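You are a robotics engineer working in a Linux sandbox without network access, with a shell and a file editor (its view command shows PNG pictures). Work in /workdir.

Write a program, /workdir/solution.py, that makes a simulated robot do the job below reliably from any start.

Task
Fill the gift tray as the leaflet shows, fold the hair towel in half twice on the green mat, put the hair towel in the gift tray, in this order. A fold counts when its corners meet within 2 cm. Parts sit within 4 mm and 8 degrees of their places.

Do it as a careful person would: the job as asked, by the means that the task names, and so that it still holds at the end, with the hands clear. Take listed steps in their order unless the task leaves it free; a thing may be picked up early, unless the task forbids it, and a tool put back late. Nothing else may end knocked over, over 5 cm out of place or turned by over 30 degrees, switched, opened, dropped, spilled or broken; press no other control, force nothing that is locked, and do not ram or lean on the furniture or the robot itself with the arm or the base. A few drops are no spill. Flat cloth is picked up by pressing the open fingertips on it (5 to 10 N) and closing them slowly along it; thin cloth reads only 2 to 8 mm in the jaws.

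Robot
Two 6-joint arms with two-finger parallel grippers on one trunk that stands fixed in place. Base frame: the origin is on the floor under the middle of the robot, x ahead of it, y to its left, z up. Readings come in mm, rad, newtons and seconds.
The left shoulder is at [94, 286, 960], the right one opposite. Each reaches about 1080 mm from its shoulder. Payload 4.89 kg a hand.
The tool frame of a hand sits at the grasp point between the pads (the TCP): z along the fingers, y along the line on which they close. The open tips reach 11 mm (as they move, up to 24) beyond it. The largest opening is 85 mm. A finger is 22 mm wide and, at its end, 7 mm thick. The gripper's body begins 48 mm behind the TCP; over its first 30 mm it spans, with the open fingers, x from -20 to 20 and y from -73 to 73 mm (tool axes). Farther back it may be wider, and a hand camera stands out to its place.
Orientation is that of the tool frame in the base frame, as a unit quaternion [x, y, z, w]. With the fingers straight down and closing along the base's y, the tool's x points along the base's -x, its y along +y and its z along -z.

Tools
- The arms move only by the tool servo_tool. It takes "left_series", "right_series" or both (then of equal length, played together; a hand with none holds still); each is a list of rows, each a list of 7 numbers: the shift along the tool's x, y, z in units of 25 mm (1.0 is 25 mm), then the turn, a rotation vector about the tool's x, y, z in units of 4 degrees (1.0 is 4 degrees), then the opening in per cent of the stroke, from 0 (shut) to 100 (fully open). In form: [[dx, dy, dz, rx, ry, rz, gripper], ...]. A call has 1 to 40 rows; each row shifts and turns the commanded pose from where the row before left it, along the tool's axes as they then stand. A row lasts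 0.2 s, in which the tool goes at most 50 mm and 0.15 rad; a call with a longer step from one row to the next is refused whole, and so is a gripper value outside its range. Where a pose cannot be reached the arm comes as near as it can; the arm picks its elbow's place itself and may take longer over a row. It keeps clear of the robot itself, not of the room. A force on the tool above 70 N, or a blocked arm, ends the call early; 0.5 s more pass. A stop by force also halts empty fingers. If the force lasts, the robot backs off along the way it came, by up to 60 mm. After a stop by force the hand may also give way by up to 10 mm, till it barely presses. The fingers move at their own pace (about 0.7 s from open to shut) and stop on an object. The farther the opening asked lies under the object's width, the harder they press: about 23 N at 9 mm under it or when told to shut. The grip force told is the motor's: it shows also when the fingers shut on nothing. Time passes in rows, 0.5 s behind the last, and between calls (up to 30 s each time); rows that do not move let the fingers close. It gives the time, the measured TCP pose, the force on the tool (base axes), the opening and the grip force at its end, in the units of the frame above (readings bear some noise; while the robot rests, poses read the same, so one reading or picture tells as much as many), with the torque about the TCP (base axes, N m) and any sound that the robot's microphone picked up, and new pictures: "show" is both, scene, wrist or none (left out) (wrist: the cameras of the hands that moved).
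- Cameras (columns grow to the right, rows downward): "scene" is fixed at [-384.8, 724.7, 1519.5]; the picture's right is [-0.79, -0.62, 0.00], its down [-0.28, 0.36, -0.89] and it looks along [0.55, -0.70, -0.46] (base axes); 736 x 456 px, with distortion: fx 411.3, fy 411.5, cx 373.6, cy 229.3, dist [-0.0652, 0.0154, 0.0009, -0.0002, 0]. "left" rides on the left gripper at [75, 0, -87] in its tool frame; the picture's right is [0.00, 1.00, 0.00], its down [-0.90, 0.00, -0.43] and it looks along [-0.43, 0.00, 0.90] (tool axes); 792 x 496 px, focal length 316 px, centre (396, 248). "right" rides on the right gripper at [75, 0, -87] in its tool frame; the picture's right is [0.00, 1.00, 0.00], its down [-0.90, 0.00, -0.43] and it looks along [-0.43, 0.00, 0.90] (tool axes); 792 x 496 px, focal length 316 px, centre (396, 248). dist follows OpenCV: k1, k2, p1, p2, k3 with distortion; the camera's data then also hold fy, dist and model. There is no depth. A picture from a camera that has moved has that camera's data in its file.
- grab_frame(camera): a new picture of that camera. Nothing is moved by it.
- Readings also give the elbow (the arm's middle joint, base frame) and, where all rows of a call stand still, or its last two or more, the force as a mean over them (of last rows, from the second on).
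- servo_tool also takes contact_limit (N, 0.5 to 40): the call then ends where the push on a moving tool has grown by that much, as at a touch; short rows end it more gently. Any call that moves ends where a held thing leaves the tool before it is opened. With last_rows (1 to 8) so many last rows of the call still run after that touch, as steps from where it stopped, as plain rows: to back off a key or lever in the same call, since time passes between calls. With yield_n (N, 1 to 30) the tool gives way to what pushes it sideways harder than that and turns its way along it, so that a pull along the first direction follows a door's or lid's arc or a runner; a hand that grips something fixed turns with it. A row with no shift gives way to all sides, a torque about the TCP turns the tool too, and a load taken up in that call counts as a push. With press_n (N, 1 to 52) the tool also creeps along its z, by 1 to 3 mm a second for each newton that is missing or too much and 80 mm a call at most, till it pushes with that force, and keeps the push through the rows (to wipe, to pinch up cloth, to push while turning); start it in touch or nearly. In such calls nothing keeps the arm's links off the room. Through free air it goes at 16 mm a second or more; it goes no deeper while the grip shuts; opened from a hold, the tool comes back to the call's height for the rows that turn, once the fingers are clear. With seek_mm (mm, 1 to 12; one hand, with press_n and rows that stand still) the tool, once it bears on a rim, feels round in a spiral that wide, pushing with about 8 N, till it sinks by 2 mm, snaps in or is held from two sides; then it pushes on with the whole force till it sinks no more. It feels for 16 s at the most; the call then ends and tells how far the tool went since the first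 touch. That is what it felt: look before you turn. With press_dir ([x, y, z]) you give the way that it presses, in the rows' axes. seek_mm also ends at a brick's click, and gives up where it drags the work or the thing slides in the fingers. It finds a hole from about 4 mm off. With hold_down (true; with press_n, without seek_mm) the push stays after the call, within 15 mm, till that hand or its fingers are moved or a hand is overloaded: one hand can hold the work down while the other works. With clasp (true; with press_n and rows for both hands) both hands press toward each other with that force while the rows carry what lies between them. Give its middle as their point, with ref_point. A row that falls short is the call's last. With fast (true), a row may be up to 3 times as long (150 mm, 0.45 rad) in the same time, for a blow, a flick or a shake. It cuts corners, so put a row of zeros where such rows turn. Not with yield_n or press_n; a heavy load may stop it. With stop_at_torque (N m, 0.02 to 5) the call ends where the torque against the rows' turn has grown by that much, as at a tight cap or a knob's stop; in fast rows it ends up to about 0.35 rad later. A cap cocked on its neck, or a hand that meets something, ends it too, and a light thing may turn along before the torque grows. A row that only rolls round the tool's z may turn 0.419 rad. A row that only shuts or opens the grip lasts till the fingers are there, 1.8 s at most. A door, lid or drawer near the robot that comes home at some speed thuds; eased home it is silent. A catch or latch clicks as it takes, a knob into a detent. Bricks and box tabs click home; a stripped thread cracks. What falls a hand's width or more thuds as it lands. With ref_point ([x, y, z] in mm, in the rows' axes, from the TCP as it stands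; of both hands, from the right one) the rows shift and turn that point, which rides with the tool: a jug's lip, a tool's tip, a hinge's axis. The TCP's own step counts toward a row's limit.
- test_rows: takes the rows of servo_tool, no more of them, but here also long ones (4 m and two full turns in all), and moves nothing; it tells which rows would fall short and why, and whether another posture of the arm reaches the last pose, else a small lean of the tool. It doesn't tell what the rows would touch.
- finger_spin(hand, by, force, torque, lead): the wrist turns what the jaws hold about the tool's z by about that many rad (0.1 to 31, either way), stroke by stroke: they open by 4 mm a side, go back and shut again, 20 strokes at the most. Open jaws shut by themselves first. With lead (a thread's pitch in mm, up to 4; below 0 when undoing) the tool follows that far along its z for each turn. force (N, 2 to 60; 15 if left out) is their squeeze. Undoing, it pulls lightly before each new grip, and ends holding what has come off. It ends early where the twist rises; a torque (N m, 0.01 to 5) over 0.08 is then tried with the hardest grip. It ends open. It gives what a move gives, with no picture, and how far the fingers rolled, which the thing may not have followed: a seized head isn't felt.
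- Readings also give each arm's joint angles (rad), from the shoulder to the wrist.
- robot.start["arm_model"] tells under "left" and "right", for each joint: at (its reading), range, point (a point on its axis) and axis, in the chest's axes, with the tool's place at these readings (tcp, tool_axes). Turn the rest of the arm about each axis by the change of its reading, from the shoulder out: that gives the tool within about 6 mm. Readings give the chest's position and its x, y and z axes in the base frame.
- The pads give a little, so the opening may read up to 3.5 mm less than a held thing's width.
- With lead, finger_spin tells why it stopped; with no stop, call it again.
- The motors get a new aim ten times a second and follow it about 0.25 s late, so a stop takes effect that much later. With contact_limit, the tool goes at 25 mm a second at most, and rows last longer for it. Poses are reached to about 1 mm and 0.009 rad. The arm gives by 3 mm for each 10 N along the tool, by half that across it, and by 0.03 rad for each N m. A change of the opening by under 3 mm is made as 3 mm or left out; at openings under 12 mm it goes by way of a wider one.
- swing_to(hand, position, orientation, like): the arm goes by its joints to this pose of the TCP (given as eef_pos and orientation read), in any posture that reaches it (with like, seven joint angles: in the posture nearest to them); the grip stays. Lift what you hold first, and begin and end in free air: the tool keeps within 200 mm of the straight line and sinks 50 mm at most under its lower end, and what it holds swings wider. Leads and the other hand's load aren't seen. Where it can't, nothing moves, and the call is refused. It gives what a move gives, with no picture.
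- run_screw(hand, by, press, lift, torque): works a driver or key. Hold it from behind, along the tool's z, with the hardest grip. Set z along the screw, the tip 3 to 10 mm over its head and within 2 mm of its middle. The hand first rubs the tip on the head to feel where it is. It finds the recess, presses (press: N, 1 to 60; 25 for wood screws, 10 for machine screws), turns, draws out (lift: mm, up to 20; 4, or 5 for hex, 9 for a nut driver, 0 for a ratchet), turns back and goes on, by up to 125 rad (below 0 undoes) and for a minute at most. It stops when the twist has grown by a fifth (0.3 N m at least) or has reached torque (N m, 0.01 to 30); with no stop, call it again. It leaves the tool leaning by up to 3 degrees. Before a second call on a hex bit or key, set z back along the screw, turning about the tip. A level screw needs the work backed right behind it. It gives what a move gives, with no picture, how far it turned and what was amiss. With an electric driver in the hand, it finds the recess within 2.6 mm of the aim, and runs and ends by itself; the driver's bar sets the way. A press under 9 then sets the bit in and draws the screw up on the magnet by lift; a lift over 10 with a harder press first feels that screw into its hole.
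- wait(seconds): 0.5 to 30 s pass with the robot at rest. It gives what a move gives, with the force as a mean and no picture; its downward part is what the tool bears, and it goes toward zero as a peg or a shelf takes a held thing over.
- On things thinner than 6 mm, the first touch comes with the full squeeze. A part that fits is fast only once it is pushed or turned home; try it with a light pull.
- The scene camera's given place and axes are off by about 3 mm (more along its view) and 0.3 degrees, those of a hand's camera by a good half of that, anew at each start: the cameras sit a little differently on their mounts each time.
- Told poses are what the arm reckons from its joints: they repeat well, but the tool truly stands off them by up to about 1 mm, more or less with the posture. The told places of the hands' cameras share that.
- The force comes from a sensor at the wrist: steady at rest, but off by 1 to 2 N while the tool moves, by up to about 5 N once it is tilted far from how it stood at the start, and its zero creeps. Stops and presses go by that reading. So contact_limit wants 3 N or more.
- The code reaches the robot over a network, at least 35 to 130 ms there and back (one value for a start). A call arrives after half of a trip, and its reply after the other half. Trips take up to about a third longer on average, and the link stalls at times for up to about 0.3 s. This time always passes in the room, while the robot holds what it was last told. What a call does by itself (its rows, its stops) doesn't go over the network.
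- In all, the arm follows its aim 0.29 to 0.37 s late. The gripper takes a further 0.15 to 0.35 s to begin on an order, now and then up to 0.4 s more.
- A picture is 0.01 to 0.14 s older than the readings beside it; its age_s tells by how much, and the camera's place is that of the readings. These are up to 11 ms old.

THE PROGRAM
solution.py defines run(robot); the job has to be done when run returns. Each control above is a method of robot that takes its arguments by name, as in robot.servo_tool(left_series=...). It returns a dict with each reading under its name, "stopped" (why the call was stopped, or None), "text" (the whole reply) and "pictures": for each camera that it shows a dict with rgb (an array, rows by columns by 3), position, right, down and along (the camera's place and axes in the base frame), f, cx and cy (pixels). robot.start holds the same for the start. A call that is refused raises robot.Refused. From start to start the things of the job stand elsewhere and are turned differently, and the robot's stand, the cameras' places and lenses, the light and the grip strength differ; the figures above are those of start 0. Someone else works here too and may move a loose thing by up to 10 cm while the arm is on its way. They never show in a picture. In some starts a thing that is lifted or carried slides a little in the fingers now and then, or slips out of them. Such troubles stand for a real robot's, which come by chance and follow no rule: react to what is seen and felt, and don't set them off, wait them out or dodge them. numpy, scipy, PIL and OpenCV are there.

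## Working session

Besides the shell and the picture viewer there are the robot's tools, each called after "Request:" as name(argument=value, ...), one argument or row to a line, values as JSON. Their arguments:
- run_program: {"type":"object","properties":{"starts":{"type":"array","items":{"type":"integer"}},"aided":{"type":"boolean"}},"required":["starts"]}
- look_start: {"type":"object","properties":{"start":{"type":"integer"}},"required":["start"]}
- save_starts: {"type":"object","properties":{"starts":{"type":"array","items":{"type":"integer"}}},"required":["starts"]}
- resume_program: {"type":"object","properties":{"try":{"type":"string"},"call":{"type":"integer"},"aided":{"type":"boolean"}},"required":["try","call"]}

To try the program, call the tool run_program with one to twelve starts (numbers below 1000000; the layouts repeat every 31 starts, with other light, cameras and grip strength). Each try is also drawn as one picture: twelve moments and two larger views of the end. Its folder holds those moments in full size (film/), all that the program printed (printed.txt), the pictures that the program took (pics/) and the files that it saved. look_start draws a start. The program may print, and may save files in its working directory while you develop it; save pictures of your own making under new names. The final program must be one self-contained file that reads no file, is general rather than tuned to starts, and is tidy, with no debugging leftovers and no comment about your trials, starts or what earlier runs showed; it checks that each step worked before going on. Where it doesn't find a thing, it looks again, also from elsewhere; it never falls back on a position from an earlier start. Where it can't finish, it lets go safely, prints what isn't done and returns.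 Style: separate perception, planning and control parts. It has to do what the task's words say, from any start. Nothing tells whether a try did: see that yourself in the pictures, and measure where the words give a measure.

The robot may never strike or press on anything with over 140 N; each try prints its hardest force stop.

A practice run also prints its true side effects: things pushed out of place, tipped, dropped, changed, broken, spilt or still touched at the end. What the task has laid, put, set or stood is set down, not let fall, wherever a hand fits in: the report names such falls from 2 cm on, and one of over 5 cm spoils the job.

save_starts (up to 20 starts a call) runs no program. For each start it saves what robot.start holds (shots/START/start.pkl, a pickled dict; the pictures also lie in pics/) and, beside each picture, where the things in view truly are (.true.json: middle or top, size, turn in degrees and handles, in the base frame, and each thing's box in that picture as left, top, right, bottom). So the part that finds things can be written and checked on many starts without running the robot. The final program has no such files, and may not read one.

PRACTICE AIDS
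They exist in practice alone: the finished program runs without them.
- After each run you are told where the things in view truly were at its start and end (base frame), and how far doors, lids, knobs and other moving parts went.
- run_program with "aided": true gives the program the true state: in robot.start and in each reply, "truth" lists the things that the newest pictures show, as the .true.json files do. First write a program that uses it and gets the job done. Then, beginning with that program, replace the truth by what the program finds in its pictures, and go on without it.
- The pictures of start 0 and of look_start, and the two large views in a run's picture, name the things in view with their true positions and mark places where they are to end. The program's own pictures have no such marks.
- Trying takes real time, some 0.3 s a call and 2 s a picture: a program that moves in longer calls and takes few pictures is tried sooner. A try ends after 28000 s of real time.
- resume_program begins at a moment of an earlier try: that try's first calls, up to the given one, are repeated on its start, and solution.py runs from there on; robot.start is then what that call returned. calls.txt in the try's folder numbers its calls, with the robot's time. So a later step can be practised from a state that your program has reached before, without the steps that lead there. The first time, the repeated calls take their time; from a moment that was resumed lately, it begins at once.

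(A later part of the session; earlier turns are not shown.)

Request:
run_program(
  starts=[0,31,62,93,124,155,186,217,248,279,310,341],
  aided=true,
)

```text
start 0: the program ran to its end; ended at 107 s after 40 calls; force stops 0; side effects: none; picture: runs/038_start0/film.png
truly, at the start (base frame, mm): mini shampoo middle [654.0, 365.0, 782.0], turned 115.0 degrees; mini conditioner middle [629.0, 277.0, 782.0], turned 74.0 degrees; mini shower gel middle [655.0, 218.0, 782.0], turned -85.0 degrees; wrapped soap middle [635.0, 143.0, 760.0], turned 158.0 degrees; hair towel middle [795.0, -185.0, 762.0], its own corners [[793.0, -189.0, 746.0], [919.0, -281.0, 749.0], [865.0, -75.0, 745.0], [678.0, -76.0, 745.0]], 38% lying open; green mat top [775.0, -155.0, 742.0], turned -90.0 degrees; gift tray top [864.0, 235.0, 745.0], turned 180.0 degrees; gift tray middle [830.0, 235.0, 757.0], turned 180.0 degrees
truly, at the end (base frame, mm): mini shampoo middle [654.0, 365.0, 782.0], turned 115.0 degrees; mini conditioner middle [629.0, 277.0, 782.0], turned 74.0 degrees; mini shower gel middle [655.0, 218.0, 782.0], turned -85.0 degrees; wrapped soap middle [635.0, 143.0, 760.0], turned 158.0 degrees; hair towel middle [777.0, -246.0, 754.0], its own corners [[837.0, -337.0, 745.0], [843.0, -339.0, 751.0], [840.0, -355.0, 750.0], [839.0, -343.0, 768.0]], 27% lying open; green mat top [775.0, -155.0, 742.0], turned -90.0 degrees; gift tray top [864.0, 235.0, 745.0], turned 180.0 degrees; red mailer left inner wall middle [733.0, -561.0, 741.0], turned to -0.0 degrees (shut 90.0, open 0.0); gift leaflet middle [1113.0, -10.0, 873.0], turned -89.0 degrees; red mailer left outer wall middle [733.0, -620.0, 741.0], turned to -0.0 degrees (shut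 90.0, open 0.0); red mailer left lid wing middle [888.0, -639.0, 741.0], turned to 0.0 degrees (shut 90.0, open 0.0); red mailer left front ear middle [656.0, -628.0, 741.0], turned to -0.0 degrees (shut 90.0, open 0.0)
truly, parts that move: red mailer left inner wall turns from 90 (shut) to 0 (open) degrees: -0 at the start, -0 to -0 on the way, -0 at the end; red mailer left wall top turns from 90 (shut) to 0 (open) degrees: -0 at the start, -0 to -0 on the way, -0 at the end; red mailer left lid wing turns from 90 (shut) to 0 (open) degrees: 0 at the start, 0 to 0 on the way, 0 at the end; red mailer left back ear turns from 90 (shut) to 0 (open) degrees: 0 at the start, 0 to 0 on the way, 0 at the end; red mailer left outer wall turns from 90 (shut) to 0 (open) degrees: -0 at the start, -0 to -0 on the way, -0 at the end; red mailer left front ear turns from 90 (shut) to 0 (open) degrees: -0 at the start, -0 to -0 on the way, -0 at the end; red mailer lid turns from 90 (shut) to 0 (open) degrees: -0 at the start, -0 to -0 on the way, -0 at the end; red mailer back wall turns from 90 (shut) to 0 (open) degrees: -0 at the start, -0 to -0 on the way, -0 at the end
  f1 [4.0, 7.6];V 0 f1 [ 7. -2.] [ 2. -6.]
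old 45 29 29 read 10.4 8.4 F -0.4
 rel [[7, -2], [6, 58], [-1, 81]] z [745, 751, 777, 775] at [837, -334]
 F [ 0.   0.  -0.5] swept [[6, -2], [3, -18], [2, -6]] z [745, 751, 750, 768] at [837, -337]

start 31: the program ran to its end; ended at 98 s after 40 calls; force stops 0; side effects: none; picture: runs/038_start31/film.png
truly, at the start (base frame, mm): mini shampoo middle [654.0, 365.0, 782.0], turned 115.0 degrees; mini conditioner middle [629.0, 277.0, 782.0], turned 74.0 degrees; mini shower gel middle [655.0, 218.0, 782.0], turned -85.0 degrees; wrapped soap middle [635.0, 143.0, 760.0], turned 158.0 degrees; hair towel middle [795.0, -185.0, 762.0], its own corners [[793.0, -189.0, 746.0], [919.0, -281.0, 749.0], [865.0, -75.0, 745.0], [678.0, -76.0, 745.0]], 38% lying open; green mat top [775.0, -155.0, 742.0], turned -90.0 degrees; gift tray top [864.0, 235.0, 745.0], turned 180.0 degrees; gift tray middle [830.0, 235.0, 757.0], turned 180.0 degrees
truly, at the end (base frame, mm): mini shampoo middle [654.0, 365.0, 782.0], turned 115.0 degrees; mini conditioner middle [629.0, 277.0, 782.0], turned 74.0 degrees; mini shower gel middle [655.0, 218.0, 782.0], turned -85.0 degrees; wrapped soap middle [635.0, 143.0, 760.0], turned 158.0 degrees; hair towel middle [766.0, -285.0, 753.0], its own corners [[843.0, -369.0, 745.0], [849.0, -371.0, 751.0], [850.0, -374.0, 758.0], [847.0, -359.0, 763.0]], 27% lying open; green mat top [775.0, -155.0, 742.0], turned -90.0 degrees; gift tray top [864.0, 235.0, 745.0], turned 180.0 degrees; red mailer left inner wall middle [733.0, -561.0, 741.0], turned to -0.0 degrees (shut 90.0, open 0.0); red mailer left back ear middle [809.0, -628.0, 741.0], turned to 0.0 degrees (shut 90.0, open 0.0); red mailer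 left outer wall middle [733.0, -620.0, 741.0], turned to -0.0 degrees (shut 90.0, open 0.0); gift leaflet middle [1113.0, -10.0, 873.0], turned -89.0 degrees; red mailer left lid wing middle [888.0, -639.0, 741.0], turned to 0.0 degrees (shut 90.0, open 0.0); red mailer left front ear middle [656.0, -628.0, 741.0], turned to -0.0 degrees (shut 90.0, open 0.0)
truly, parts that move: red mailer left inner wall turns from 90 (shut) to 0 (open) degrees: -0 at the start, -0 to -0 on the way, -0 at the end; red mailer left wall top turns from 90 (shut) to 0 (open) degrees: -0 at the start, -0 to -0 on the way, -0 at the end; red mailer left lid wing turns from 90 (shut) to 0 (open) degrees: 0 at the start, 0 to 0 on the way, 0 at the end; red mailer left back ear turns from 90 (shut) to 0 (open) degrees: 0 at the start, 0 to 0 on the way, 0 at the end; red mailer left outer wall turns from 90 (shut) to 0 (open) degrees: -0 at the start, -0 to -0 on the way, -0 at the end; red mailer left front ear turns from 90 (shut) to 0 (open) degrees: -0 at the start, -0 to -0 on the way, -0 at the end; red mailer lid turns from 90 (shut) to 0 (open) degrees: -0 at the start, -0 to -0 on the way, -0 at the end; red mailer front wall turns from 90 (shut) to 0 (open) degrees: 0 at the start, 0 to 0 on the way, 0 at the end
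  f1 [4.0, 4.0];V 1 f1 [ 7. -4.] [ 3. -7.]
clean 45 29 29 read 8.4 7.1 F 1.1
 rel [[5, -3], [5, -6], [5, 11]] z [745, 751, 759, 763] at [835, -350]
 F [-0.2  0.5 -0.4] swept [[6, -2], [7, -5], [4, 10]] z [745, 751, 758, 763] at [843, -369]

start 62: the program ran to its end; ended at 103 s after 40 calls; force stops 0; side effects: none; picture: runs/038_start62/film.png
truly, at the start (base frame, mm): mini shampoo middle [654.0, 365.0, 782.0], turned 115.0 degrees; mini conditioner middle [629.0, 277.0, 782.0], turned 74.0 degrees; mini shower gel middle [655.0, 218.0, 782.0], turned -85.0 degrees; wrapped soap middle [635.0, 143.0, 760.0], turned 158.0 degrees; hair towel middle [795.0, -185.0, 762.0], its own corners [[793.0, -189.0, 746.0], [919.0, -281.0, 749.0], [865.0, -75.0, 745.0], [678.0, -76.0, 745.0]], 38% lying open; green mat top [775.0, -155.0, 742.0], turned -90.0 degrees; gift tray top [864.0, 235.0, 745.0], turned 180.0 degrees; gift tray middle [830.0, 235.0, 757.0], turned 180.0 degrees; red mailer left inner wall middle [733.0, -561.0, 741.0], turned to -0.0 degrees (shut 90.0, open 0.0)
truly, at the end (base frame, mm): mini shampoo middle [654.0, 365.0, 782.0], turned 115.0 degrees; mini conditioner middle [629.0, 277.0, 782.0], turned 74.0 degrees; mini shower gel middle [655.0, 218.0, 782.0], turned -85.0 degrees; wrapped soap middle [635.0, 143.0, 760.0], turned 158.0 degrees; hair towel middle [775.0, -273.0, 754.0], its own corners [[837.0, -349.0, 745.0], [843.0, -353.0, 750.0], [845.0, -382.0, 745.0], [844.0, -381.0, 755.0]], 27% lying open; green mat top [775.0, -155.0, 742.0], turned -90.0 degrees; gift tray top [864.0, 235.0, 745.0], turned 180.0 degrees; red mailer left inner wall middle [733.0, -561.0, 741.0], turned to -0.0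 degrees (shut 90.0, open 0.0); red mailer left wall top middle [733.0, -590.0, 741.0], turned to -0.0 degrees (shut 90.0, open 0.0); red mailer left back ear middle [809.0, -628.0, 741.0], turned to 0.0 degrees (shut 90.0, open 0.0); red mailer left outer wall middle [733.0, -620.0, 741.0], turned to -0.0 degrees (shut 90.0, open 0.0); gift leaflet middle [1113.0, -10.0, 873.0], turned -89.0 degrees; red mailer left lid wing middle [888.0, -639.0, 741.0], turned to 0.0 degrees (shut 90.0, open 0.0); red mailer left front ear middle [656.0, -628.0, 741.0], turned to -0.0 degrees (shut 90.0, open 0.0)
truly, parts that move: red mailer left inner wall turns from 90 (shut) to 0 (open) degrees: -0 at the start, -0 to -0 on the way, -0 at the end; red mailer left wall top turns from 90 (shut) to 0 (open) degrees: -0 at the start, -0 to -0 on the way, -0 at the end; red mailer left lid wing turns from 90 (shut) to 0 (open) degrees: 0 at the start, 0 to 0 on the way, 0 at the end; red mailer left back ear turns from 90 (shut) to 0 (open) degrees: 0 at the start, 0 to 0 on the way, 0 at the end; red mailer left outer wall turns from 90 (shut) to 0 (open) degrees: -0 at the start, -0 to -0 on the way, -0 at the end; red mailer left front ear turns from 90 (shut) to 0 (open) degrees: -0 at the start, -0 to -0 on the way, -0 at the end; red mailer lid turns from 90 (shut) to 0 (open) degrees: -0 at the start, -0 to -0 on the way, -0 at the end; red mailer back wall turns from 90 (shut) to 0 (open) degrees: -0 at the start, -0 to -0 on the way, -0 at the end
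  f1 [5.7, 4.1];V 2 f1 [ 6. -4.] [ 3. -5.]
clean 20 36 29 read 8.9 8.1 F 1.1
 rel [[6, -3], [12, 52], [6, 70]] z [745, 750, 777, 772] at [835, -348]
 F [ 0.2  0.2 -0.3] swept [[6, -4], [8, -33], [7, -32]] z [745, 750, 745, 755] at [837, -349]

start 93: the program ran to its end; ended at 93 s after 40 calls; force stops 0; side effects: none; picture: runs/038_start93/film.png
truly, at the start (base frame, mm): mini shampoo middle [654.0, 365.0, 782.0], turned 115.0 degrees; mini conditioner middle [629.0, 277.0, 782.0], turned 74.0 degrees; mini shower gel middle [655.0, 218.0, 782.0], turned -85.0 degrees; wrapped soap middle [635.0, 143.0, 760.0], turned 158.0 degrees; hair towel middle [795.0, -185.0, 762.0], its own corners [[793.0, -189.0, 746.0], [919.0, -281.0, 749.0], [865.0, -75.0, 745.0], [678.0, -76.0, 745.0]], 38% lying open; green mat top [775.0, -155.0, 742.0], turned -90.0 degrees; gift tray top [864.0, 235.0, 745.0], turned 180.0 degrees; gift tray middle [830.0, 235.0, 757.0], turned 180.0 degrees
truly, at the end (base frame, mm): mini shampoo middle [654.0, 365.0, 782.0], turned 115.0 degrees; mini conditioner middle [629.0, 277.0, 782.0], turned 74.0 degrees; mini shower gel middle [655.0, 218.0, 782.0], turned -85.0 degrees; wrapped soap middle [635.0, 143.0, 760.0], turned 158.0 degrees; hair towel middle [769.0, -263.0, 754.0], its own corners [[832.0, -350.0, 745.0], [837.0, -357.0, 749.0], [832.0, -375.0, 753.0], [831.0, -361.0, 761.0]], 27% lying open; green mat top [775.0, -155.0, 742.0], turned -90.0 degrees; gift tray top [864.0, 235.0, 745.0], turned 180.0 degrees; red mailer left inner wall middle [733.0, -561.0, 741.0], turned to -0.0 degrees (shut 90.0, open 0.0); red mailer left wall top middle [733.0, -590.0, 741.0], turned to -0.0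 degrees (shut 90.0, open 0.0); red mailer left back ear middle [809.0, -628.0, 741.0], turned to 0.0 degrees (shut 90.0, open 0.0); gift leaflet middle [1113.0, -10.0, 873.0], turned -89.0 degrees; red mailer left lid wing middle [888.0, -639.0, 741.0], turned to 0.0 degrees (shut 90.0, open 0.0)
truly, parts that move: red mailer left inner wall turns from 90 (shut) to 0 (open) degrees: -0 at the start, -0 to -0 on the way, -0 at the end; red mailer left wall top turns from 90 (shut) to 0 (open) degrees: -0 at the start, -0 to -0 on the way, -0 at the end; red mailer left lid wing turns from 90 (shut) to 0 (open) degrees: 0 at the start, 0 to 0 on the way, 0 at the end; red mailer left back ear turns from 90 (shut) to 0 (open) degrees: 0 at the start, 0 to 0 on the way, 0 at the end; red mailer left outer wall turns from 90 (shut) to 0 (open) degrees: -0 at the start, -0 to -0 on the way, -0 at the end; red mailer left front ear turns from 90 (shut) to 0 (open) degrees: -0 at the start, -0 to -0 on the way, -0 at the end; red mailer lid turns from 90 (shut) to 0 (open) degrees: -0 at the start, -0 to -0 on the way, -0 at the end; red mailer back wall turns from 90 (shut) to 0 (open) degrees: -0 at the start, -0 to -0 on the way, -0 at the end
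  f1 [3.9, 3.9];V 3 f1 [ 6. -7.] [ 5. -8.]
clean 0 38 29 read 8.4 8.1 F 1.3
 rel [[5, -7], [9, 37], [2, 55]] z [745, 749, 783, 774] at [832, -350]
 F [ 0.2  0.7 -0.2] swept [[5, -7], [0, -25], [-1, -11]] z [745, 749, 753, 761] at [832, -350]

start 124: the program ran to its end; ended at 96 s after 40 calls; force stops 0; side effects: none; picture: runs/038_start124/film.png
truly, at the start (base frame, mm): mini shampoo middle [654.0, 365.0, 782.0], turned 115.0 degrees; mini conditioner middle [629.0, 277.0, 782.0], turned 74.0 degrees; mini shower gel middle [655.0, 218.0, 782.0], turned -85.0 degrees; wrapped soap middle [635.0, 143.0, 760.0], turned 158.0 degrees; hair towel middle [795.0, -185.0, 762.0], its own corners [[793.0, -189.0, 746.0], [919.0, -281.0, 749.0], [865.0, -75.0, 745.0], [678.0, -76.0, 745.0]], 38% lying open; green mat top [775.0, -155.0, 742.0], turned -90.0 degrees; gift tray top [864.0, 235.0, 745.0], turned 180.0 degrees; gift tray middle [830.0, 235.0, 757.0], turned 180.0 degrees
truly, at the end (base frame, mm): mini shampoo middle [654.0, 365.0, 782.0], turned 115.0 degrees; mini conditioner middle [629.0, 277.0, 782.0], turned 74.0 degrees; mini shower gel middle [655.0, 218.0, 782.0], turned -85.0 degrees; wrapped soap middle [635.0, 143.0, 760.0], turned 158.0 degrees; hair towel middle [772.0, -270.0, 754.0], its own corners [[834.0, -344.0, 745.0], [841.0, -349.0, 750.0], [836.0, -390.0, 745.0], [836.0, -377.0, 753.0]], 28% lying open; green mat top [775.0, -155.0, 742.0], turned -90.0 degrees; gift tray top [864.0, 235.0, 745.0], turned 180.0 degrees; red mailer left inner wall middle [733.0, -561.0, 741.0], turned to -0.0 degrees (shut 90.0, open 0.0); red mailer left wall top middle [733.0, -590.0, 741.0], turned to -0.0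 degrees (shut 90.0, open 0.0); red mailer left back ear middle [809.0, -628.0, 741.0], turned to 0.0 degrees (shut 90.0, open 0.0); red mailer left outer wall middle [733.0, -620.0, 741.0], turned to -0.0 degrees (shut 90.0, open 0.0); gift leaflet middle [1113.0, -10.0, 873.0], turned -89.0 degrees; red mailer left lid wing middle [888.0, -639.0, 741.0], turned to 0.0 degrees (shut 90.0, open 0.0); red mailer left front ear middle [656.0, -628.0, 741.0], turned to -0.0 degrees (shut 90.0, open 0.0)
truly, parts that move: red mailer left inner wall turns from 90 (shut) to 0 (open) degrees: -0 at the start, -0 to -0 on the way, -0 at the end; red mailer left wall top turns from 90 (shut) to 0 (open) degrees: -0 at the start, -0 to -0 on the way, -0 at the end; red mailer left lid wing turns from 90 (shut) to 0 (open) degrees: 0 at the start, 0 to 0 on the way, 0 at the end; red mailer left back ear turns from 90 (shut) to 0 (open) degrees: 0 at the start, 0 to 0 on the way, 0 at the end; red mailer left outer wall turns from 90 (shut) to 0 (open) degrees: -0 at the start, -0 to -0 on the way, -0 at the end; red mailer left front ear turns from 90 (shut) to 0 (open) degrees: -0 at the start, -0 to -0 on the way, -0 at the end; red mailer lid turns from 90 (shut) to 0 (open) degrees: -0 at the start, -0 to -0 on the way, -0 at the end; red mailer back wall turns from 90 (shut) to 0 (open) degrees: -0 at the start, -0 to -0 on the way, -0 at the end
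  f1 [4.4, 4.4];V 4 f1 [ 7. -5.] [ 3. -7.]
clean -20 38 29 read 9.7 8.4 F 0.5
 rel [[7, -5], [8, 31], [-1, 50]] z [745, 750, 775, 776] at [834, -344]
 F [-0.5  0.5 -0.6] swept [[7, -5], [2, -46], [2, -33]] z [745, 750, 745, 753] at [834, -344]

start 155: the program ran to its end; ended at 99 s after 40 calls; force stops 0; side effects: none; picture: runs/038_start155/film.png
truly, at the start (base frame, mm): mini shampoo middle [654.0, 365.0, 782.0], turned 115.0 degrees; mini conditioner middle [629.0, 277.0, 782.0], turned 74.0 degrees; mini shower gel middle [655.0, 218.0, 782.0], turned -85.0 degrees; wrapped soap middle [635.0, 143.0, 760.0], turned 158.0 degrees; hair towel middle [795.0, -185.0, 762.0], its own corners [[793.0, -189.0, 746.0], [919.0, -281.0, 749.0], [865.0, -75.0, 745.0], [678.0, -76.0, 745.0]], 38% lying open; green mat top [775.0, -155.0, 742.0], turned -90.0 degrees; gift tray top [864.0, 235.0, 745.0], turned 180.0 degrees; gift tray middle [830.0, 235.0, 757.0], turned 180.0 degrees
truly, at the end (base frame, mm): mini shampoo middle [654.0, 365.0, 782.0], turned 115.0 degrees; mini conditioner middle [629.0, 277.0, 782.0], turned 74.0 degrees; mini shower gel middle [655.0, 218.0, 782.0], turned -85.0 degrees; wrapped soap middle [635.0, 143.0, 760.0], turned 158.0 degrees; hair towel middle [771.0, -263.0, 754.0], its own corners [[834.0, -345.0, 745.0], [842.0, -348.0, 751.0], [831.0, -380.0, 745.0], [832.0, -362.0, 757.0]], 28% lying open; green mat top [775.0, -155.0, 742.0], turned -90.0 degrees; gift tray top [864.0, 235.0, 745.0], turned 180.0 degrees; red mailer left inner wall middle [733.0, -561.0, 741.0], turned to -0.0 degrees (shut 90.0, open 0.0); red mailer left wall top middle [733.0, -590.0, 741.0], turned to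 -0.0 degrees (shut 90.0, open 0.0); gift leaflet middle [1113.0, -10.0, 873.0], turned -89.0 degrees; red mailer left lid wing middle [888.0, -639.0, 741.0], turned to 0.0 degrees (shut 90.0, open 0.0)
truly, parts that move: red mailer left inner wall turns from 90 (shut) to 0 (open) degrees: -0 at the start, -0 to -0 on the way, -0 at the end; red mailer left wall top turns from 90 (shut) to 0 (open) degrees: -0 at the start, -0 to -0 on the way, -0 at the end; red mailer left lid wing turns from 90 (shut) to 0 (open) degrees: 0 at the start, 0 to 0 on the way, 0 at the end; red mailer left back ear turns from 90 (shut) to 0 (open) degrees: 0 at the start, 0 to 0 on the way, 0 at the end; red mailer left outer wall turns from 90 (shut) to 0 (open) degrees: -0 at the start, -0 to -0 on the way, -0 at the end; red mailer left front ear turns from 90 (shut) to 0 (open) degrees: -0 at the start, -0 to -0 on the way, -0 at the end; red mailer lid turns from 90 (shut) to 0 (open) degrees: -0 at the start, -0 to -0 on the way, -0 at the end; red mailer back wall turns from 90 (shut) to 0 (open) degrees: -0 at the start, -0 to -0 on the way, -0 at the end
  f1 [4.0, 4.8];V 5 f1 [ 8. -4.] [ 5. -8.]
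clean 0 38 32 read 8.1 8.1 F 0.8
 rel [[8, -3], [-3, 62], [-7, 61]] z [745, 751, 791, 768] at [834, -345]
 F [0.  0.1 0. ] swept [[8, -3], [-3, -35], [-2, -17]] z [745, 751, 745, 757] at [834, -345]

start 186: the program ran to its end; ended at 109 s after 40 calls; force stops 0; side effects: none; picture: runs/038_start186/film.png
truly, at the start (base frame, mm): mini shampoo middle [654.0, 365.0, 782.0], turned 115.0 degrees; mini conditioner middle [629.0, 277.0, 782.0], turned 74.0 degrees; mini shower gel middle [655.0, 218.0, 782.0], turned -85.0 degrees; wrapped soap middle [635.0, 143.0, 760.0], turned 158.0 degrees; hair towel middle [795.0, -185.0, 762.0], its own corners [[793.0, -189.0, 746.0], [919.0, -281.0, 749.0], [865.0, -75.0, 745.0], [678.0, -76.0, 745.0]], 38% lying open; green mat top [775.0, -155.0, 742.0], turned -90.0 degrees; gift tray top [864.0, 235.0, 745.0], turned 180.0 degrees; gift tray middle [830.0, 235.0, 757.0], turned 180.0 degrees; red mailer left inner wall middle [733.0, -561.0, 741.0], turned to -0.0 degrees (shut 90.0, open 0.0); red mailer left wall top middle [733.0, -590.0, 741.0], turned to -0.0 degrees (shut 90.0, open 0.0)
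truly, at the end (base frame, mm): mini shampoo middle [654.0, 365.0, 782.0], turned 115.0 degrees; mini conditioner middle [629.0, 277.0, 782.0], turned 74.0 degrees; mini shower gel middle [655.0, 218.0, 782.0], turned -85.0 degrees; wrapped soap middle [635.0, 143.0, 760.0], turned 158.0 degrees; hair towel middle [776.0, -254.0, 754.0], its own corners [[838.0, -345.0, 745.0], [845.0, -348.0, 751.0], [838.0, -364.0, 751.0], [833.0, -355.0, 772.0]], 26% lying open; green mat top [775.0, -155.0, 742.0], turned -90.0 degrees; gift tray top [864.0, 235.0, 745.0], turned 180.0 degrees; red mailer left inner wall middle [733.0, -561.0, 741.0], turned to -0.0 degrees (shut 90.0, open 0.0); gift leaflet middle [1113.0, -10.0, 873.0], turned -89.0 degrees; red mailer left back ear middle [809.0, -628.0, 741.0], turned to 0.0 degrees (shut 90.0, open 0.0); red mailer left outer wall middle [733.0, -620.0, 741.0], turned to -0.0 degrees (shut 90.0, open 0.0); red mailer left lid wing middle [888.0, -639.0, 741.0], turned to 0.0 degrees (shut 90.0, open 0.0)
truly, parts that move: red mailer left inner wall turns from 90 (shut) to 0 (open) degrees: -0 at the start, -0 to -0 on the way, -0 at the end; red mailer left wall top turns from 90 (shut) to 0 (open) degrees: -0 at the start, -0 to -0 on the way, -0 at the end; red mailer left lid wing turns from 90 (shut) to 0 (open) degrees: 0 at the start, 0 to 0 on the way, 0 at the end; red mailer left back ear turns from 90 (shut) to 0 (open) degrees: 0 at the start, 0 to 0 on the way, 0 at the end; red mailer left outer wall turns from 90 (shut) to 0 (open) degrees: -0 at the start, -0 to -0 on the way, -0 at the end; red mailer left front ear turns from 90 (shut) to 0 (open) degrees: -0 at the start, -0 to -0 on the way, -0 at the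 end; red mailer lid turns from 90 (shut) to 0 (open) degrees: -0 at the start, -0 to -0 on the way, -0 at the end; red mailer back wall turns from 90 (shut) to 0 (open) degrees: -0 at the start, -0 to -0 on the way, -0 at the end
  f1 [4.9, 4.9];V 6 f1 [ 8. -2.] [ 5. -5.]
clean 45 29 32 read 8.5 7.6 F 5.4
 rel [[7, -3], [5, 50], [-1, 76]] z [745, 750, 783, 774] at [838, -345]
 F [-0.5  0.6 -0.1] swept [[7, -3], [0, -19], [-5, -10]] z [745, 751, 751, 772] at [838, -345]

start 217: the program ran to its end; ended at 96 s after 40 calls; force stops 0; side effects: none; picture: runs/038_start217/film.png
truly, at the start (base frame, mm): mini shampoo middle [653.0, 365.0, 782.0], turned 115.0 degrees; mini conditioner middle [629.0, 277.0, 782.0], turned 75.0 degrees; mini shower gel middle [655.0, 219.0, 782.0], turned -85.0 degrees; wrapped soap middle [635.0, 143.0, 760.0], turned 158.0 degrees; hair towel middle [795.0, -184.0, 762.0], its own corners [[793.0, -189.0, 746.0], [919.0, -280.0, 749.0], [865.0, -74.0, 745.0], [678.0, -76.0, 745.0]], 38% lying open; green mat top [775.0, -155.0, 742.0], turned -90.0 degrees; gift tray top [864.0, 235.0, 745.0], turned 180.0 degrees; gift tray middle [830.0, 235.0, 757.0], turned 180.0 degrees
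truly, at the end (base frame, mm): mini shampoo middle [653.0, 365.0, 782.0], turned 115.0 degrees; mini conditioner middle [629.0, 277.0, 782.0], turned 75.0 degrees; mini shower gel middle [655.0, 219.0, 782.0], turned -85.0 degrees; wrapped soap middle [635.0, 143.0, 760.0], turned 158.0 degrees; hair towel middle [772.0, -268.0, 754.0], its own corners [[834.0, -350.0, 745.0], [838.0, -357.0, 749.0], [837.0, -382.0, 745.0], [837.0, -367.0, 758.0]], 28% lying open; green mat top [775.0, -155.0, 742.0], turned -90.0 degrees; gift tray top [864.0, 235.0, 745.0], turned 180.0 degrees; red mailer left inner wall middle [733.0, -561.0, 741.0], turned to -0.0 degrees (shut 90.0, open 0.0); gift leaflet middle [1113.0, -9.0, 873.0], turned -89.0 degrees; red mailer left outer wall middle [733.0, -620.0, 741.0], turned to -0.0 degrees (shut 90.0, open 0.0); red mailer left lid wing middle [888.0, -639.0, 741.0], turned to 0.0 degrees (shut 90.0, open 0.0); red mailer left front ear middle [656.0, -628.0, 741.0], turned to -0.0 degrees (shut 90.0, open 0.0)
truly, parts that move: red mailer left inner wall turns from 90 (shut) to 0 (open) degrees: -0 at the start, -0 to -0 on the way, -0 at the end; red mailer left wall top turns from 90 (shut) to 0 (open) degrees: -0 at the start, -0 to -0 on the way, -0 at the end; red mailer left lid wing turns from 90 (shut) to 0 (open) degrees: 0 at the start, 0 to 0 on the way, 0 at the end; red mailer left back ear turns from 90 (shut) to 0 (open) degrees: 0 at the start, 0 to 0 on the way, 0 at the end; red mailer left outer wall turns from 90 (shut) to 0 (open) degrees: -0 at the start, -0 to -0 on the way, -0 at the end; red mailer left front ear turns from 90 (shut) to 0 (open) degrees: -0 at the start, -0 to -0 on the way, -0 at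 the end; red mailer lid turns from 90 (shut) to 0 (open) degrees: -0 at the start, -0 to -0 on the way, -0 at the end; red mailer back wall turns from 90 (shut) to 0 (open) degrees: -0 at the start, -0 to -0 on the way, -0 at the end
  f1 [4.4, 4.4];V 7 f1 [ 4. -8.] [ 5. -9.]
clean -20 38 32 read 10.9 9.5 F 1.7
 rel [[4, -7], [4, 67], [-3, 61]] z [745, 749, 793, 768] at [834, -350]
 F [0.3 0.4 0.7] swept [[4, -7], [3, -32], [3, -17]] z [745, 749, 745, 758] at [834, -350]

start 248: the program ran to its end; ended at 105 s after 40 calls; force stops 0; side effects: none; picture: runs/038_start248/film.png
truly, at the start (base frame, mm): mini shampoo middle [654.0, 365.0, 782.0], turned 115.0 degrees; mini conditioner middle [629.0, 277.0, 782.0], turned 74.0 degrees; mini shower gel middle [655.0, 218.0, 782.0], turned -85.0 degrees; wrapped soap middle [635.0, 143.0, 760.0], turned 158.0 degrees; hair towel middle [795.0, -185.0, 762.0], its own corners [[793.0, -189.0, 746.0], [919.0, -281.0, 749.0], [865.0, -75.0, 745.0], [678.0, -76.0, 745.0]], 38% lying open; green mat top [775.0, -155.0, 742.0], turned -90.0 degrees; gift tray top [864.0, 235.0, 745.0], turned 180.0 degrees; gift tray middle [830.0, 235.0, 757.0], turned 180.0 degrees
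truly, at the end (base frame, mm): mini shampoo middle [654.0, 365.0, 782.0], turned 115.0 degrees; mini conditioner middle [629.0, 277.0, 782.0], turned 74.0 degrees; mini shower gel middle [655.0, 218.0, 782.0], turned -85.0 degrees; wrapped soap middle [635.0, 143.0, 760.0], turned 158.0 degrees; hair towel middle [773.0, -258.0, 754.0], its own corners [[835.0, -341.0, 745.0], [839.0, -348.0, 750.0], [832.0, -372.0, 747.0], [830.0, -360.0, 758.0]], 27% lying open; green mat top [775.0, -155.0, 742.0], turned -90.0 degrees; gift tray top [864.0, 235.0, 745.0], turned 180.0 degrees; red mailer left inner wall middle [733.0, -561.0, 741.0], turned to -0.0 degrees (shut 90.0, open 0.0); gift leaflet middle [1113.0, -10.0, 873.0], turned -89.0 degrees; red mailer left lid wing middle [888.0, -639.0, 741.0], turned to 0.0 degrees (shut 90.0, open 0.0)
truly, parts that move: red mailer left inner wall turns from 90 (shut) to 0 (open) degrees: -0 at the start, -0 to -0 on the way, -0 at the end; red mailer left wall top turns from 90 (shut) to 0 (open) degrees: -0 at the start, -0 to -0 on the way, -0 at the end; red mailer left lid wing turns from 90 (shut) to 0 (open) degrees: 0 at the start, 0 to 0 on the way, 0 at the end; red mailer left back ear turns from 90 (shut) to 0 (open) degrees: 0 at the start, 0 to 0 on the way, 0 at the end; red mailer left outer wall turns from 90 (shut) to 0 (open) degrees: -0 at the start, -0 to -0 on the way, -0 at the end; red mailer left front ear turns from 90 (shut) to 0 (open) degrees: -0 at the start, -0 to -0 on the way, -0 at the end; red mailer lid turns from 90 (shut) to 0 (open) degrees: -0 at the start, -0 to -0 on the way, -0 at the end; red mailer back wall turns from 90 (shut) to 0 (open) degrees: -0 at the start, -0 to -0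 on the way, -0 at the end
  f1 [7.1, 6.1];V 8 f1 [ 3. -7.] [  6. -10.]
push 0 38 29 read 9.2 8.8 F 0.8
 rel [[4, -7], [-3, -31], [-5, -19]] z [745, 750, 747, 758] at [835, -341]
 F [-0.3  0.1 -0.4] swept [[4, -7], [-3, -31], [-5, -19]] z [745, 750, 747, 758] at [835, -341]

start 279: the program ran to its end; ended at 110 s after 40 calls; force stops 0; side effects: none; picture: runs/038_start279/film.png
truly, at the start (base frame, mm): mini shampoo middle [654.0, 365.0, 782.0], turned 115.0 degrees; mini conditioner middle [629.0, 277.0, 782.0], turned 74.0 degrees; mini shower gel middle [655.0, 218.0, 782.0], turned -85.0 degrees; wrapped soap middle [635.0, 143.0, 760.0], turned 158.0 degrees; hair towel middle [795.0, -185.0, 762.0], its own corners [[793.0, -189.0, 746.0], [919.0, -281.0, 749.0], [865.0, -75.0, 745.0], [678.0, -76.0, 745.0]], 38% lying open; green mat top [775.0, -155.0, 742.0], turned -90.0 degrees; gift tray top [864.0, 235.0, 745.0], turned 180.0 degrees; gift tray middle [830.0, 235.0, 757.0], turned 180.0 degrees
truly, at the end (base frame, mm): mini shampoo middle [654.0, 365.0, 782.0], turned 115.0 degrees; mini conditioner middle [629.0, 277.0, 782.0], turned 74.0 degrees; mini shower gel middle [655.0, 218.0, 782.0], turned -85.0 degrees; wrapped soap middle [635.0, 143.0, 760.0], turned 158.0 degrees; hair towel middle [771.0, -261.0, 754.0], its own corners [[831.0, -350.0, 745.0], [837.0, -353.0, 751.0], [834.0, -370.0, 753.0], [833.0, -357.0, 761.0]], 27% lying open; green mat top [775.0, -155.0, 742.0], turned -90.0 degrees; gift tray top [864.0, 235.0, 745.0], turned 180.0 degrees; red mailer left inner wall middle [733.0, -561.0, 741.0], turned to -0.0 degrees (shut 90.0, open 0.0); red mailer left wall top middle [733.0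, -590.0, 741.0], turned to -0.0 degrees (shut 90.0, open 0.0); gift leaflet middle [1113.0, -10.0, 873.0], turned -89.0 degrees; red mailer left lid wing middle [888.0, -639.0, 741.0], turned to 0.0 degrees (shut 90.0, open 0.0)
truly, parts that move: red mailer left inner wall turns from 90 (shut) to 0 (open) degrees: -0 at the start, -0 to -0 on the way, -0 at the end; red mailer left wall top turns from 90 (shut) to 0 (open) degrees: -0 at the start, -0 to -0 on the way, -0 at the end; red mailer left lid wing turns from 90 (shut) to 0 (open) degrees: 0 at the start, 0 to 0 on the way, 0 at the end; red mailer left back ear turns from 90 (shut) to 0 (open) degrees: 0 at the start, 0 to 0 on the way, 0 at the end; red mailer left outer wall turns from 90 (shut) to 0 (open) degrees: -0 at the start, -0 to -0 on the way, -0 at the end; red mailer left front ear turns from 90 (shut) to 0 (open) degrees: -0 at the start, -0 to -0 on the way, -0 at the end; red mailer lid turns from 90 (shut) to 0 (open) degrees: -0 at the start, -0 to -0 on the way, -0 at the end; red mailer back wall turns from 90 (shut) to 0 (open) degrees: -0 at the start, -0 to -0 on the way, -0 at the end
  f1 [4.0, 6.0];V 9 f1 [ 7. -3.] [ 2. -7.]
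push 0 32 29 read 10.0 8.8 F 3.3
 rel [[6, -3], [3, -20], [2, -7]] z [745, 751, 753, 761] at [831, -350]
 F [-0.2  0.3 -0.2] swept [[6, -3], [3, -20], [2, -7]] z [745, 751, 753, 761] at [831, -350]

start 310: the program ran to its end; ended at 104 s after 40 calls; force stops 0; side effects: none; picture: runs/038_start310/film.png
truly, at the start (base frame, mm): mini shampoo middle [654.0, 365.0, 782.0], turned 115.0 degrees; mini conditioner middle [629.0, 277.0, 782.0], turned 74.0 degrees; mini shower gel middle [655.0, 218.0, 782.0], turned -85.0 degrees; wrapped soap middle [635.0, 143.0, 760.0], turned 158.0 degrees; hair towel middle [795.0, -185.0, 762.0], its own corners [[793.0, -189.0, 746.0], [919.0, -281.0, 749.0], [865.0, -75.0, 745.0], [678.0, -76.0, 745.0]], 38% lying open; green mat top [775.0, -155.0, 742.0], turned -90.0 degrees; gift tray top [864.0, 235.0, 745.0], turned 180.0 degrees; gift tray middle [830.0, 235.0, 757.0], turned 180.0 degrees
truly, at the end (base frame, mm): mini shampoo middle [654.0, 365.0, 782.0], turned 115.0 degrees; mini conditioner middle [629.0, 277.0, 782.0], turned 74.0 degrees; mini shower gel middle [655.0, 218.0, 782.0], turned -85.0 degrees; wrapped soap middle [635.0, 143.0, 760.0], turned 158.0 degrees; hair towel middle [772.0, -264.0, 753.0], its own corners [[838.0, -337.0, 745.0], [844.0, -342.0, 750.0], [836.0, -380.0, 745.0], [836.0, -369.0, 752.0]], 28% lying open; green mat top [775.0, -155.0, 742.0], turned -90.0 degrees; gift tray top [864.0, 235.0, 745.0], turned 180.0 degrees; red mailer left inner wall middle [733.0, -561.0, 741.0], turned to -0.0 degrees (shut 90.0, open 0.0); gift leaflet middle [1113.0, -10.0, 873.0], turned -89.0 degrees; red mailer left back ear middle [809.0, -628.0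, 741.0], turned to 0.0 degrees (shut 90.0, open 0.0); red mailer left lid wing middle [888.0, -639.0, 741.0], turned to 0.0 degrees (shut 90.0, open 0.0)
truly, parts that move: red mailer left inner wall turns from 90 (shut) to 0 (open) degrees: -0 at the start, -0 to -0 on the way, -0 at the end; red mailer left wall top turns from 90 (shut) to 0 (open) degrees: -0 at the start, -0 to -0 on the way, -0 at the end; red mailer left lid wing turns from 90 (shut) to 0 (open) degrees: 0 at the start, 0 to 0 on the way, 0 at the end; red mailer left back ear turns from 90 (shut) to 0 (open) degrees: 0 at the start, 0 to 0 on the way, 0 at the end; red mailer left outer wall turns from 90 (shut) to 0 (open) degrees: -0 at the start, -0 to -0 on the way, -0 at the end; red mailer left front ear turns from 90 (shut) to 0 (open) degrees: -0 at the start, -0 to -0 on the way, -0 at the end; red mailer lid turns from 90 (shut) to 0 (open) degrees: -0 at the start, -0 to -0 on the way, -0 at the end; red mailer back wall turns from 90 (shut) to 0 (open) degrees: -0 at the start, -0 to -0 on the way, -0 at the end
  f1 [3.9, 3.9];V 10 f1 [ 5. -5.] [ 5. -8.]
push -20 36 29 read 8.1 7.5 F 0.4
 rel [[6, -5], [-2, -43], [-2, -32]] z [745, 750, 745, 752] at [838, -337]
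 F [0.5 0.1 0.4] swept [[6, -5], [-2, -43], [-2, -32]] z [745, 750, 745, 752] at [838, -337]

start 341: the program ran to its end; ended at 100 s after 40 calls; force stops 0; side effects: none; picture: runs/038_start341/film.png
truly, at the start (base frame, mm): mini shampoo middle [654.0, 365.0, 782.0], turned 115.0 degrees; mini conditioner middle [629.0, 277.0, 782.0], turned 74.0 degrees; mini shower gel middle [655.0, 218.0, 782.0], turned -85.0 degrees; wrapped soap middle [635.0, 143.0, 760.0], turned 158.0 degrees; hair towel middle [795.0, -185.0, 762.0], its own corners [[793.0, -189.0, 746.0], [919.0, -281.0, 749.0], [865.0, -75.0, 745.0], [678.0, -76.0, 745.0]], 38% lying open; green mat top [775.0, -155.0, 742.0], turned -90.0 degrees; gift tray top [864.0, 235.0, 745.0], turned 180.0 degrees; gift tray middle [830.0, 235.0, 757.0], turned 180.0 degrees
truly, at the end (base frame, mm): mini shampoo middle [654.0, 365.0, 782.0], turned 115.0 degrees; mini conditioner middle [629.0, 277.0, 782.0], turned 74.0 degrees; mini shower gel middle [655.0, 218.0, 782.0], turned -85.0 degrees; wrapped soap middle [635.0, 143.0, 760.0], turned 158.0 degrees; hair towel middle [770.0, -318.0, 754.0], its own corners [[848.0, -380.0, 745.0], [855.0, -382.0, 750.0], [860.0, -405.0, 743.0], [859.0, -406.0, 754.0]], 28% lying open; green mat top [775.0, -155.0, 742.0], turned -90.0 degrees; gift tray top [864.0, 235.0, 745.0], turned 180.0 degrees; red mailer left inner wall middle [733.0, -561.0, 741.0], turned to -0.0 degrees (shut 90.0, open 0.0); gift leaflet middle [1113.0, -10.0, 873.0], turned -89.0 degrees; red mailer left lid wing middle [888.0, -639.0, 741.0], turned to 0.0 degrees (shut 90.0, open 0.0)
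truly, parts that move: red mailer left inner wall turns from 90 (shut) to 0 (open) degrees: -0 at the start, -0 to -0 on the way, -0 at the end; red mailer left wall top turns from 90 (shut) to 0 (open) degrees: -0 at the start, -0 to -0 on the way, -0 at the end; red mailer left lid wing turns from 90 (shut) to 0 (open) degrees: 0 at the start, 0 to 0 on the way, 0 at the end; red mailer left back ear turns from 90 (shut) to 0 (open) degrees: 0 at the start, 0 to 0 on the way, 0 at the end; red mailer left outer wall turns from 90 (shut) to 0 (open) degrees: -0 at the start, -0 to -0 on the way, -0 at the end; red mailer left front ear turns from 90 (shut) to 0 (open) degrees: -0 at the start, -0 to -0 on the way, -0 at the end; red mailer lid turns from 90 (shut) to 0 (open) degrees: -0 at the start, -0 to -0 on the way, -0 at the end; red mailer back wall turns from 90 (shut) to 0 (open) degrees: -0 at the start, -0 to -0 on the way, -0 at the end
  f1 [4.1, 4.1];V 11 f1 [ 7. -3.] [ 2. -5.]
push 20 34 29 read 8.5 8.1 F 2.1
 rel [[6, -3], [6, 46], [0, 66]] z [745, 750, 780, 777] at [839, -336]
 F [-0.2  0.   0.3] swept [[7, -2], [12, -25], [11, -26]] z [745, 750, 743, 754] at [848, -380]
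```

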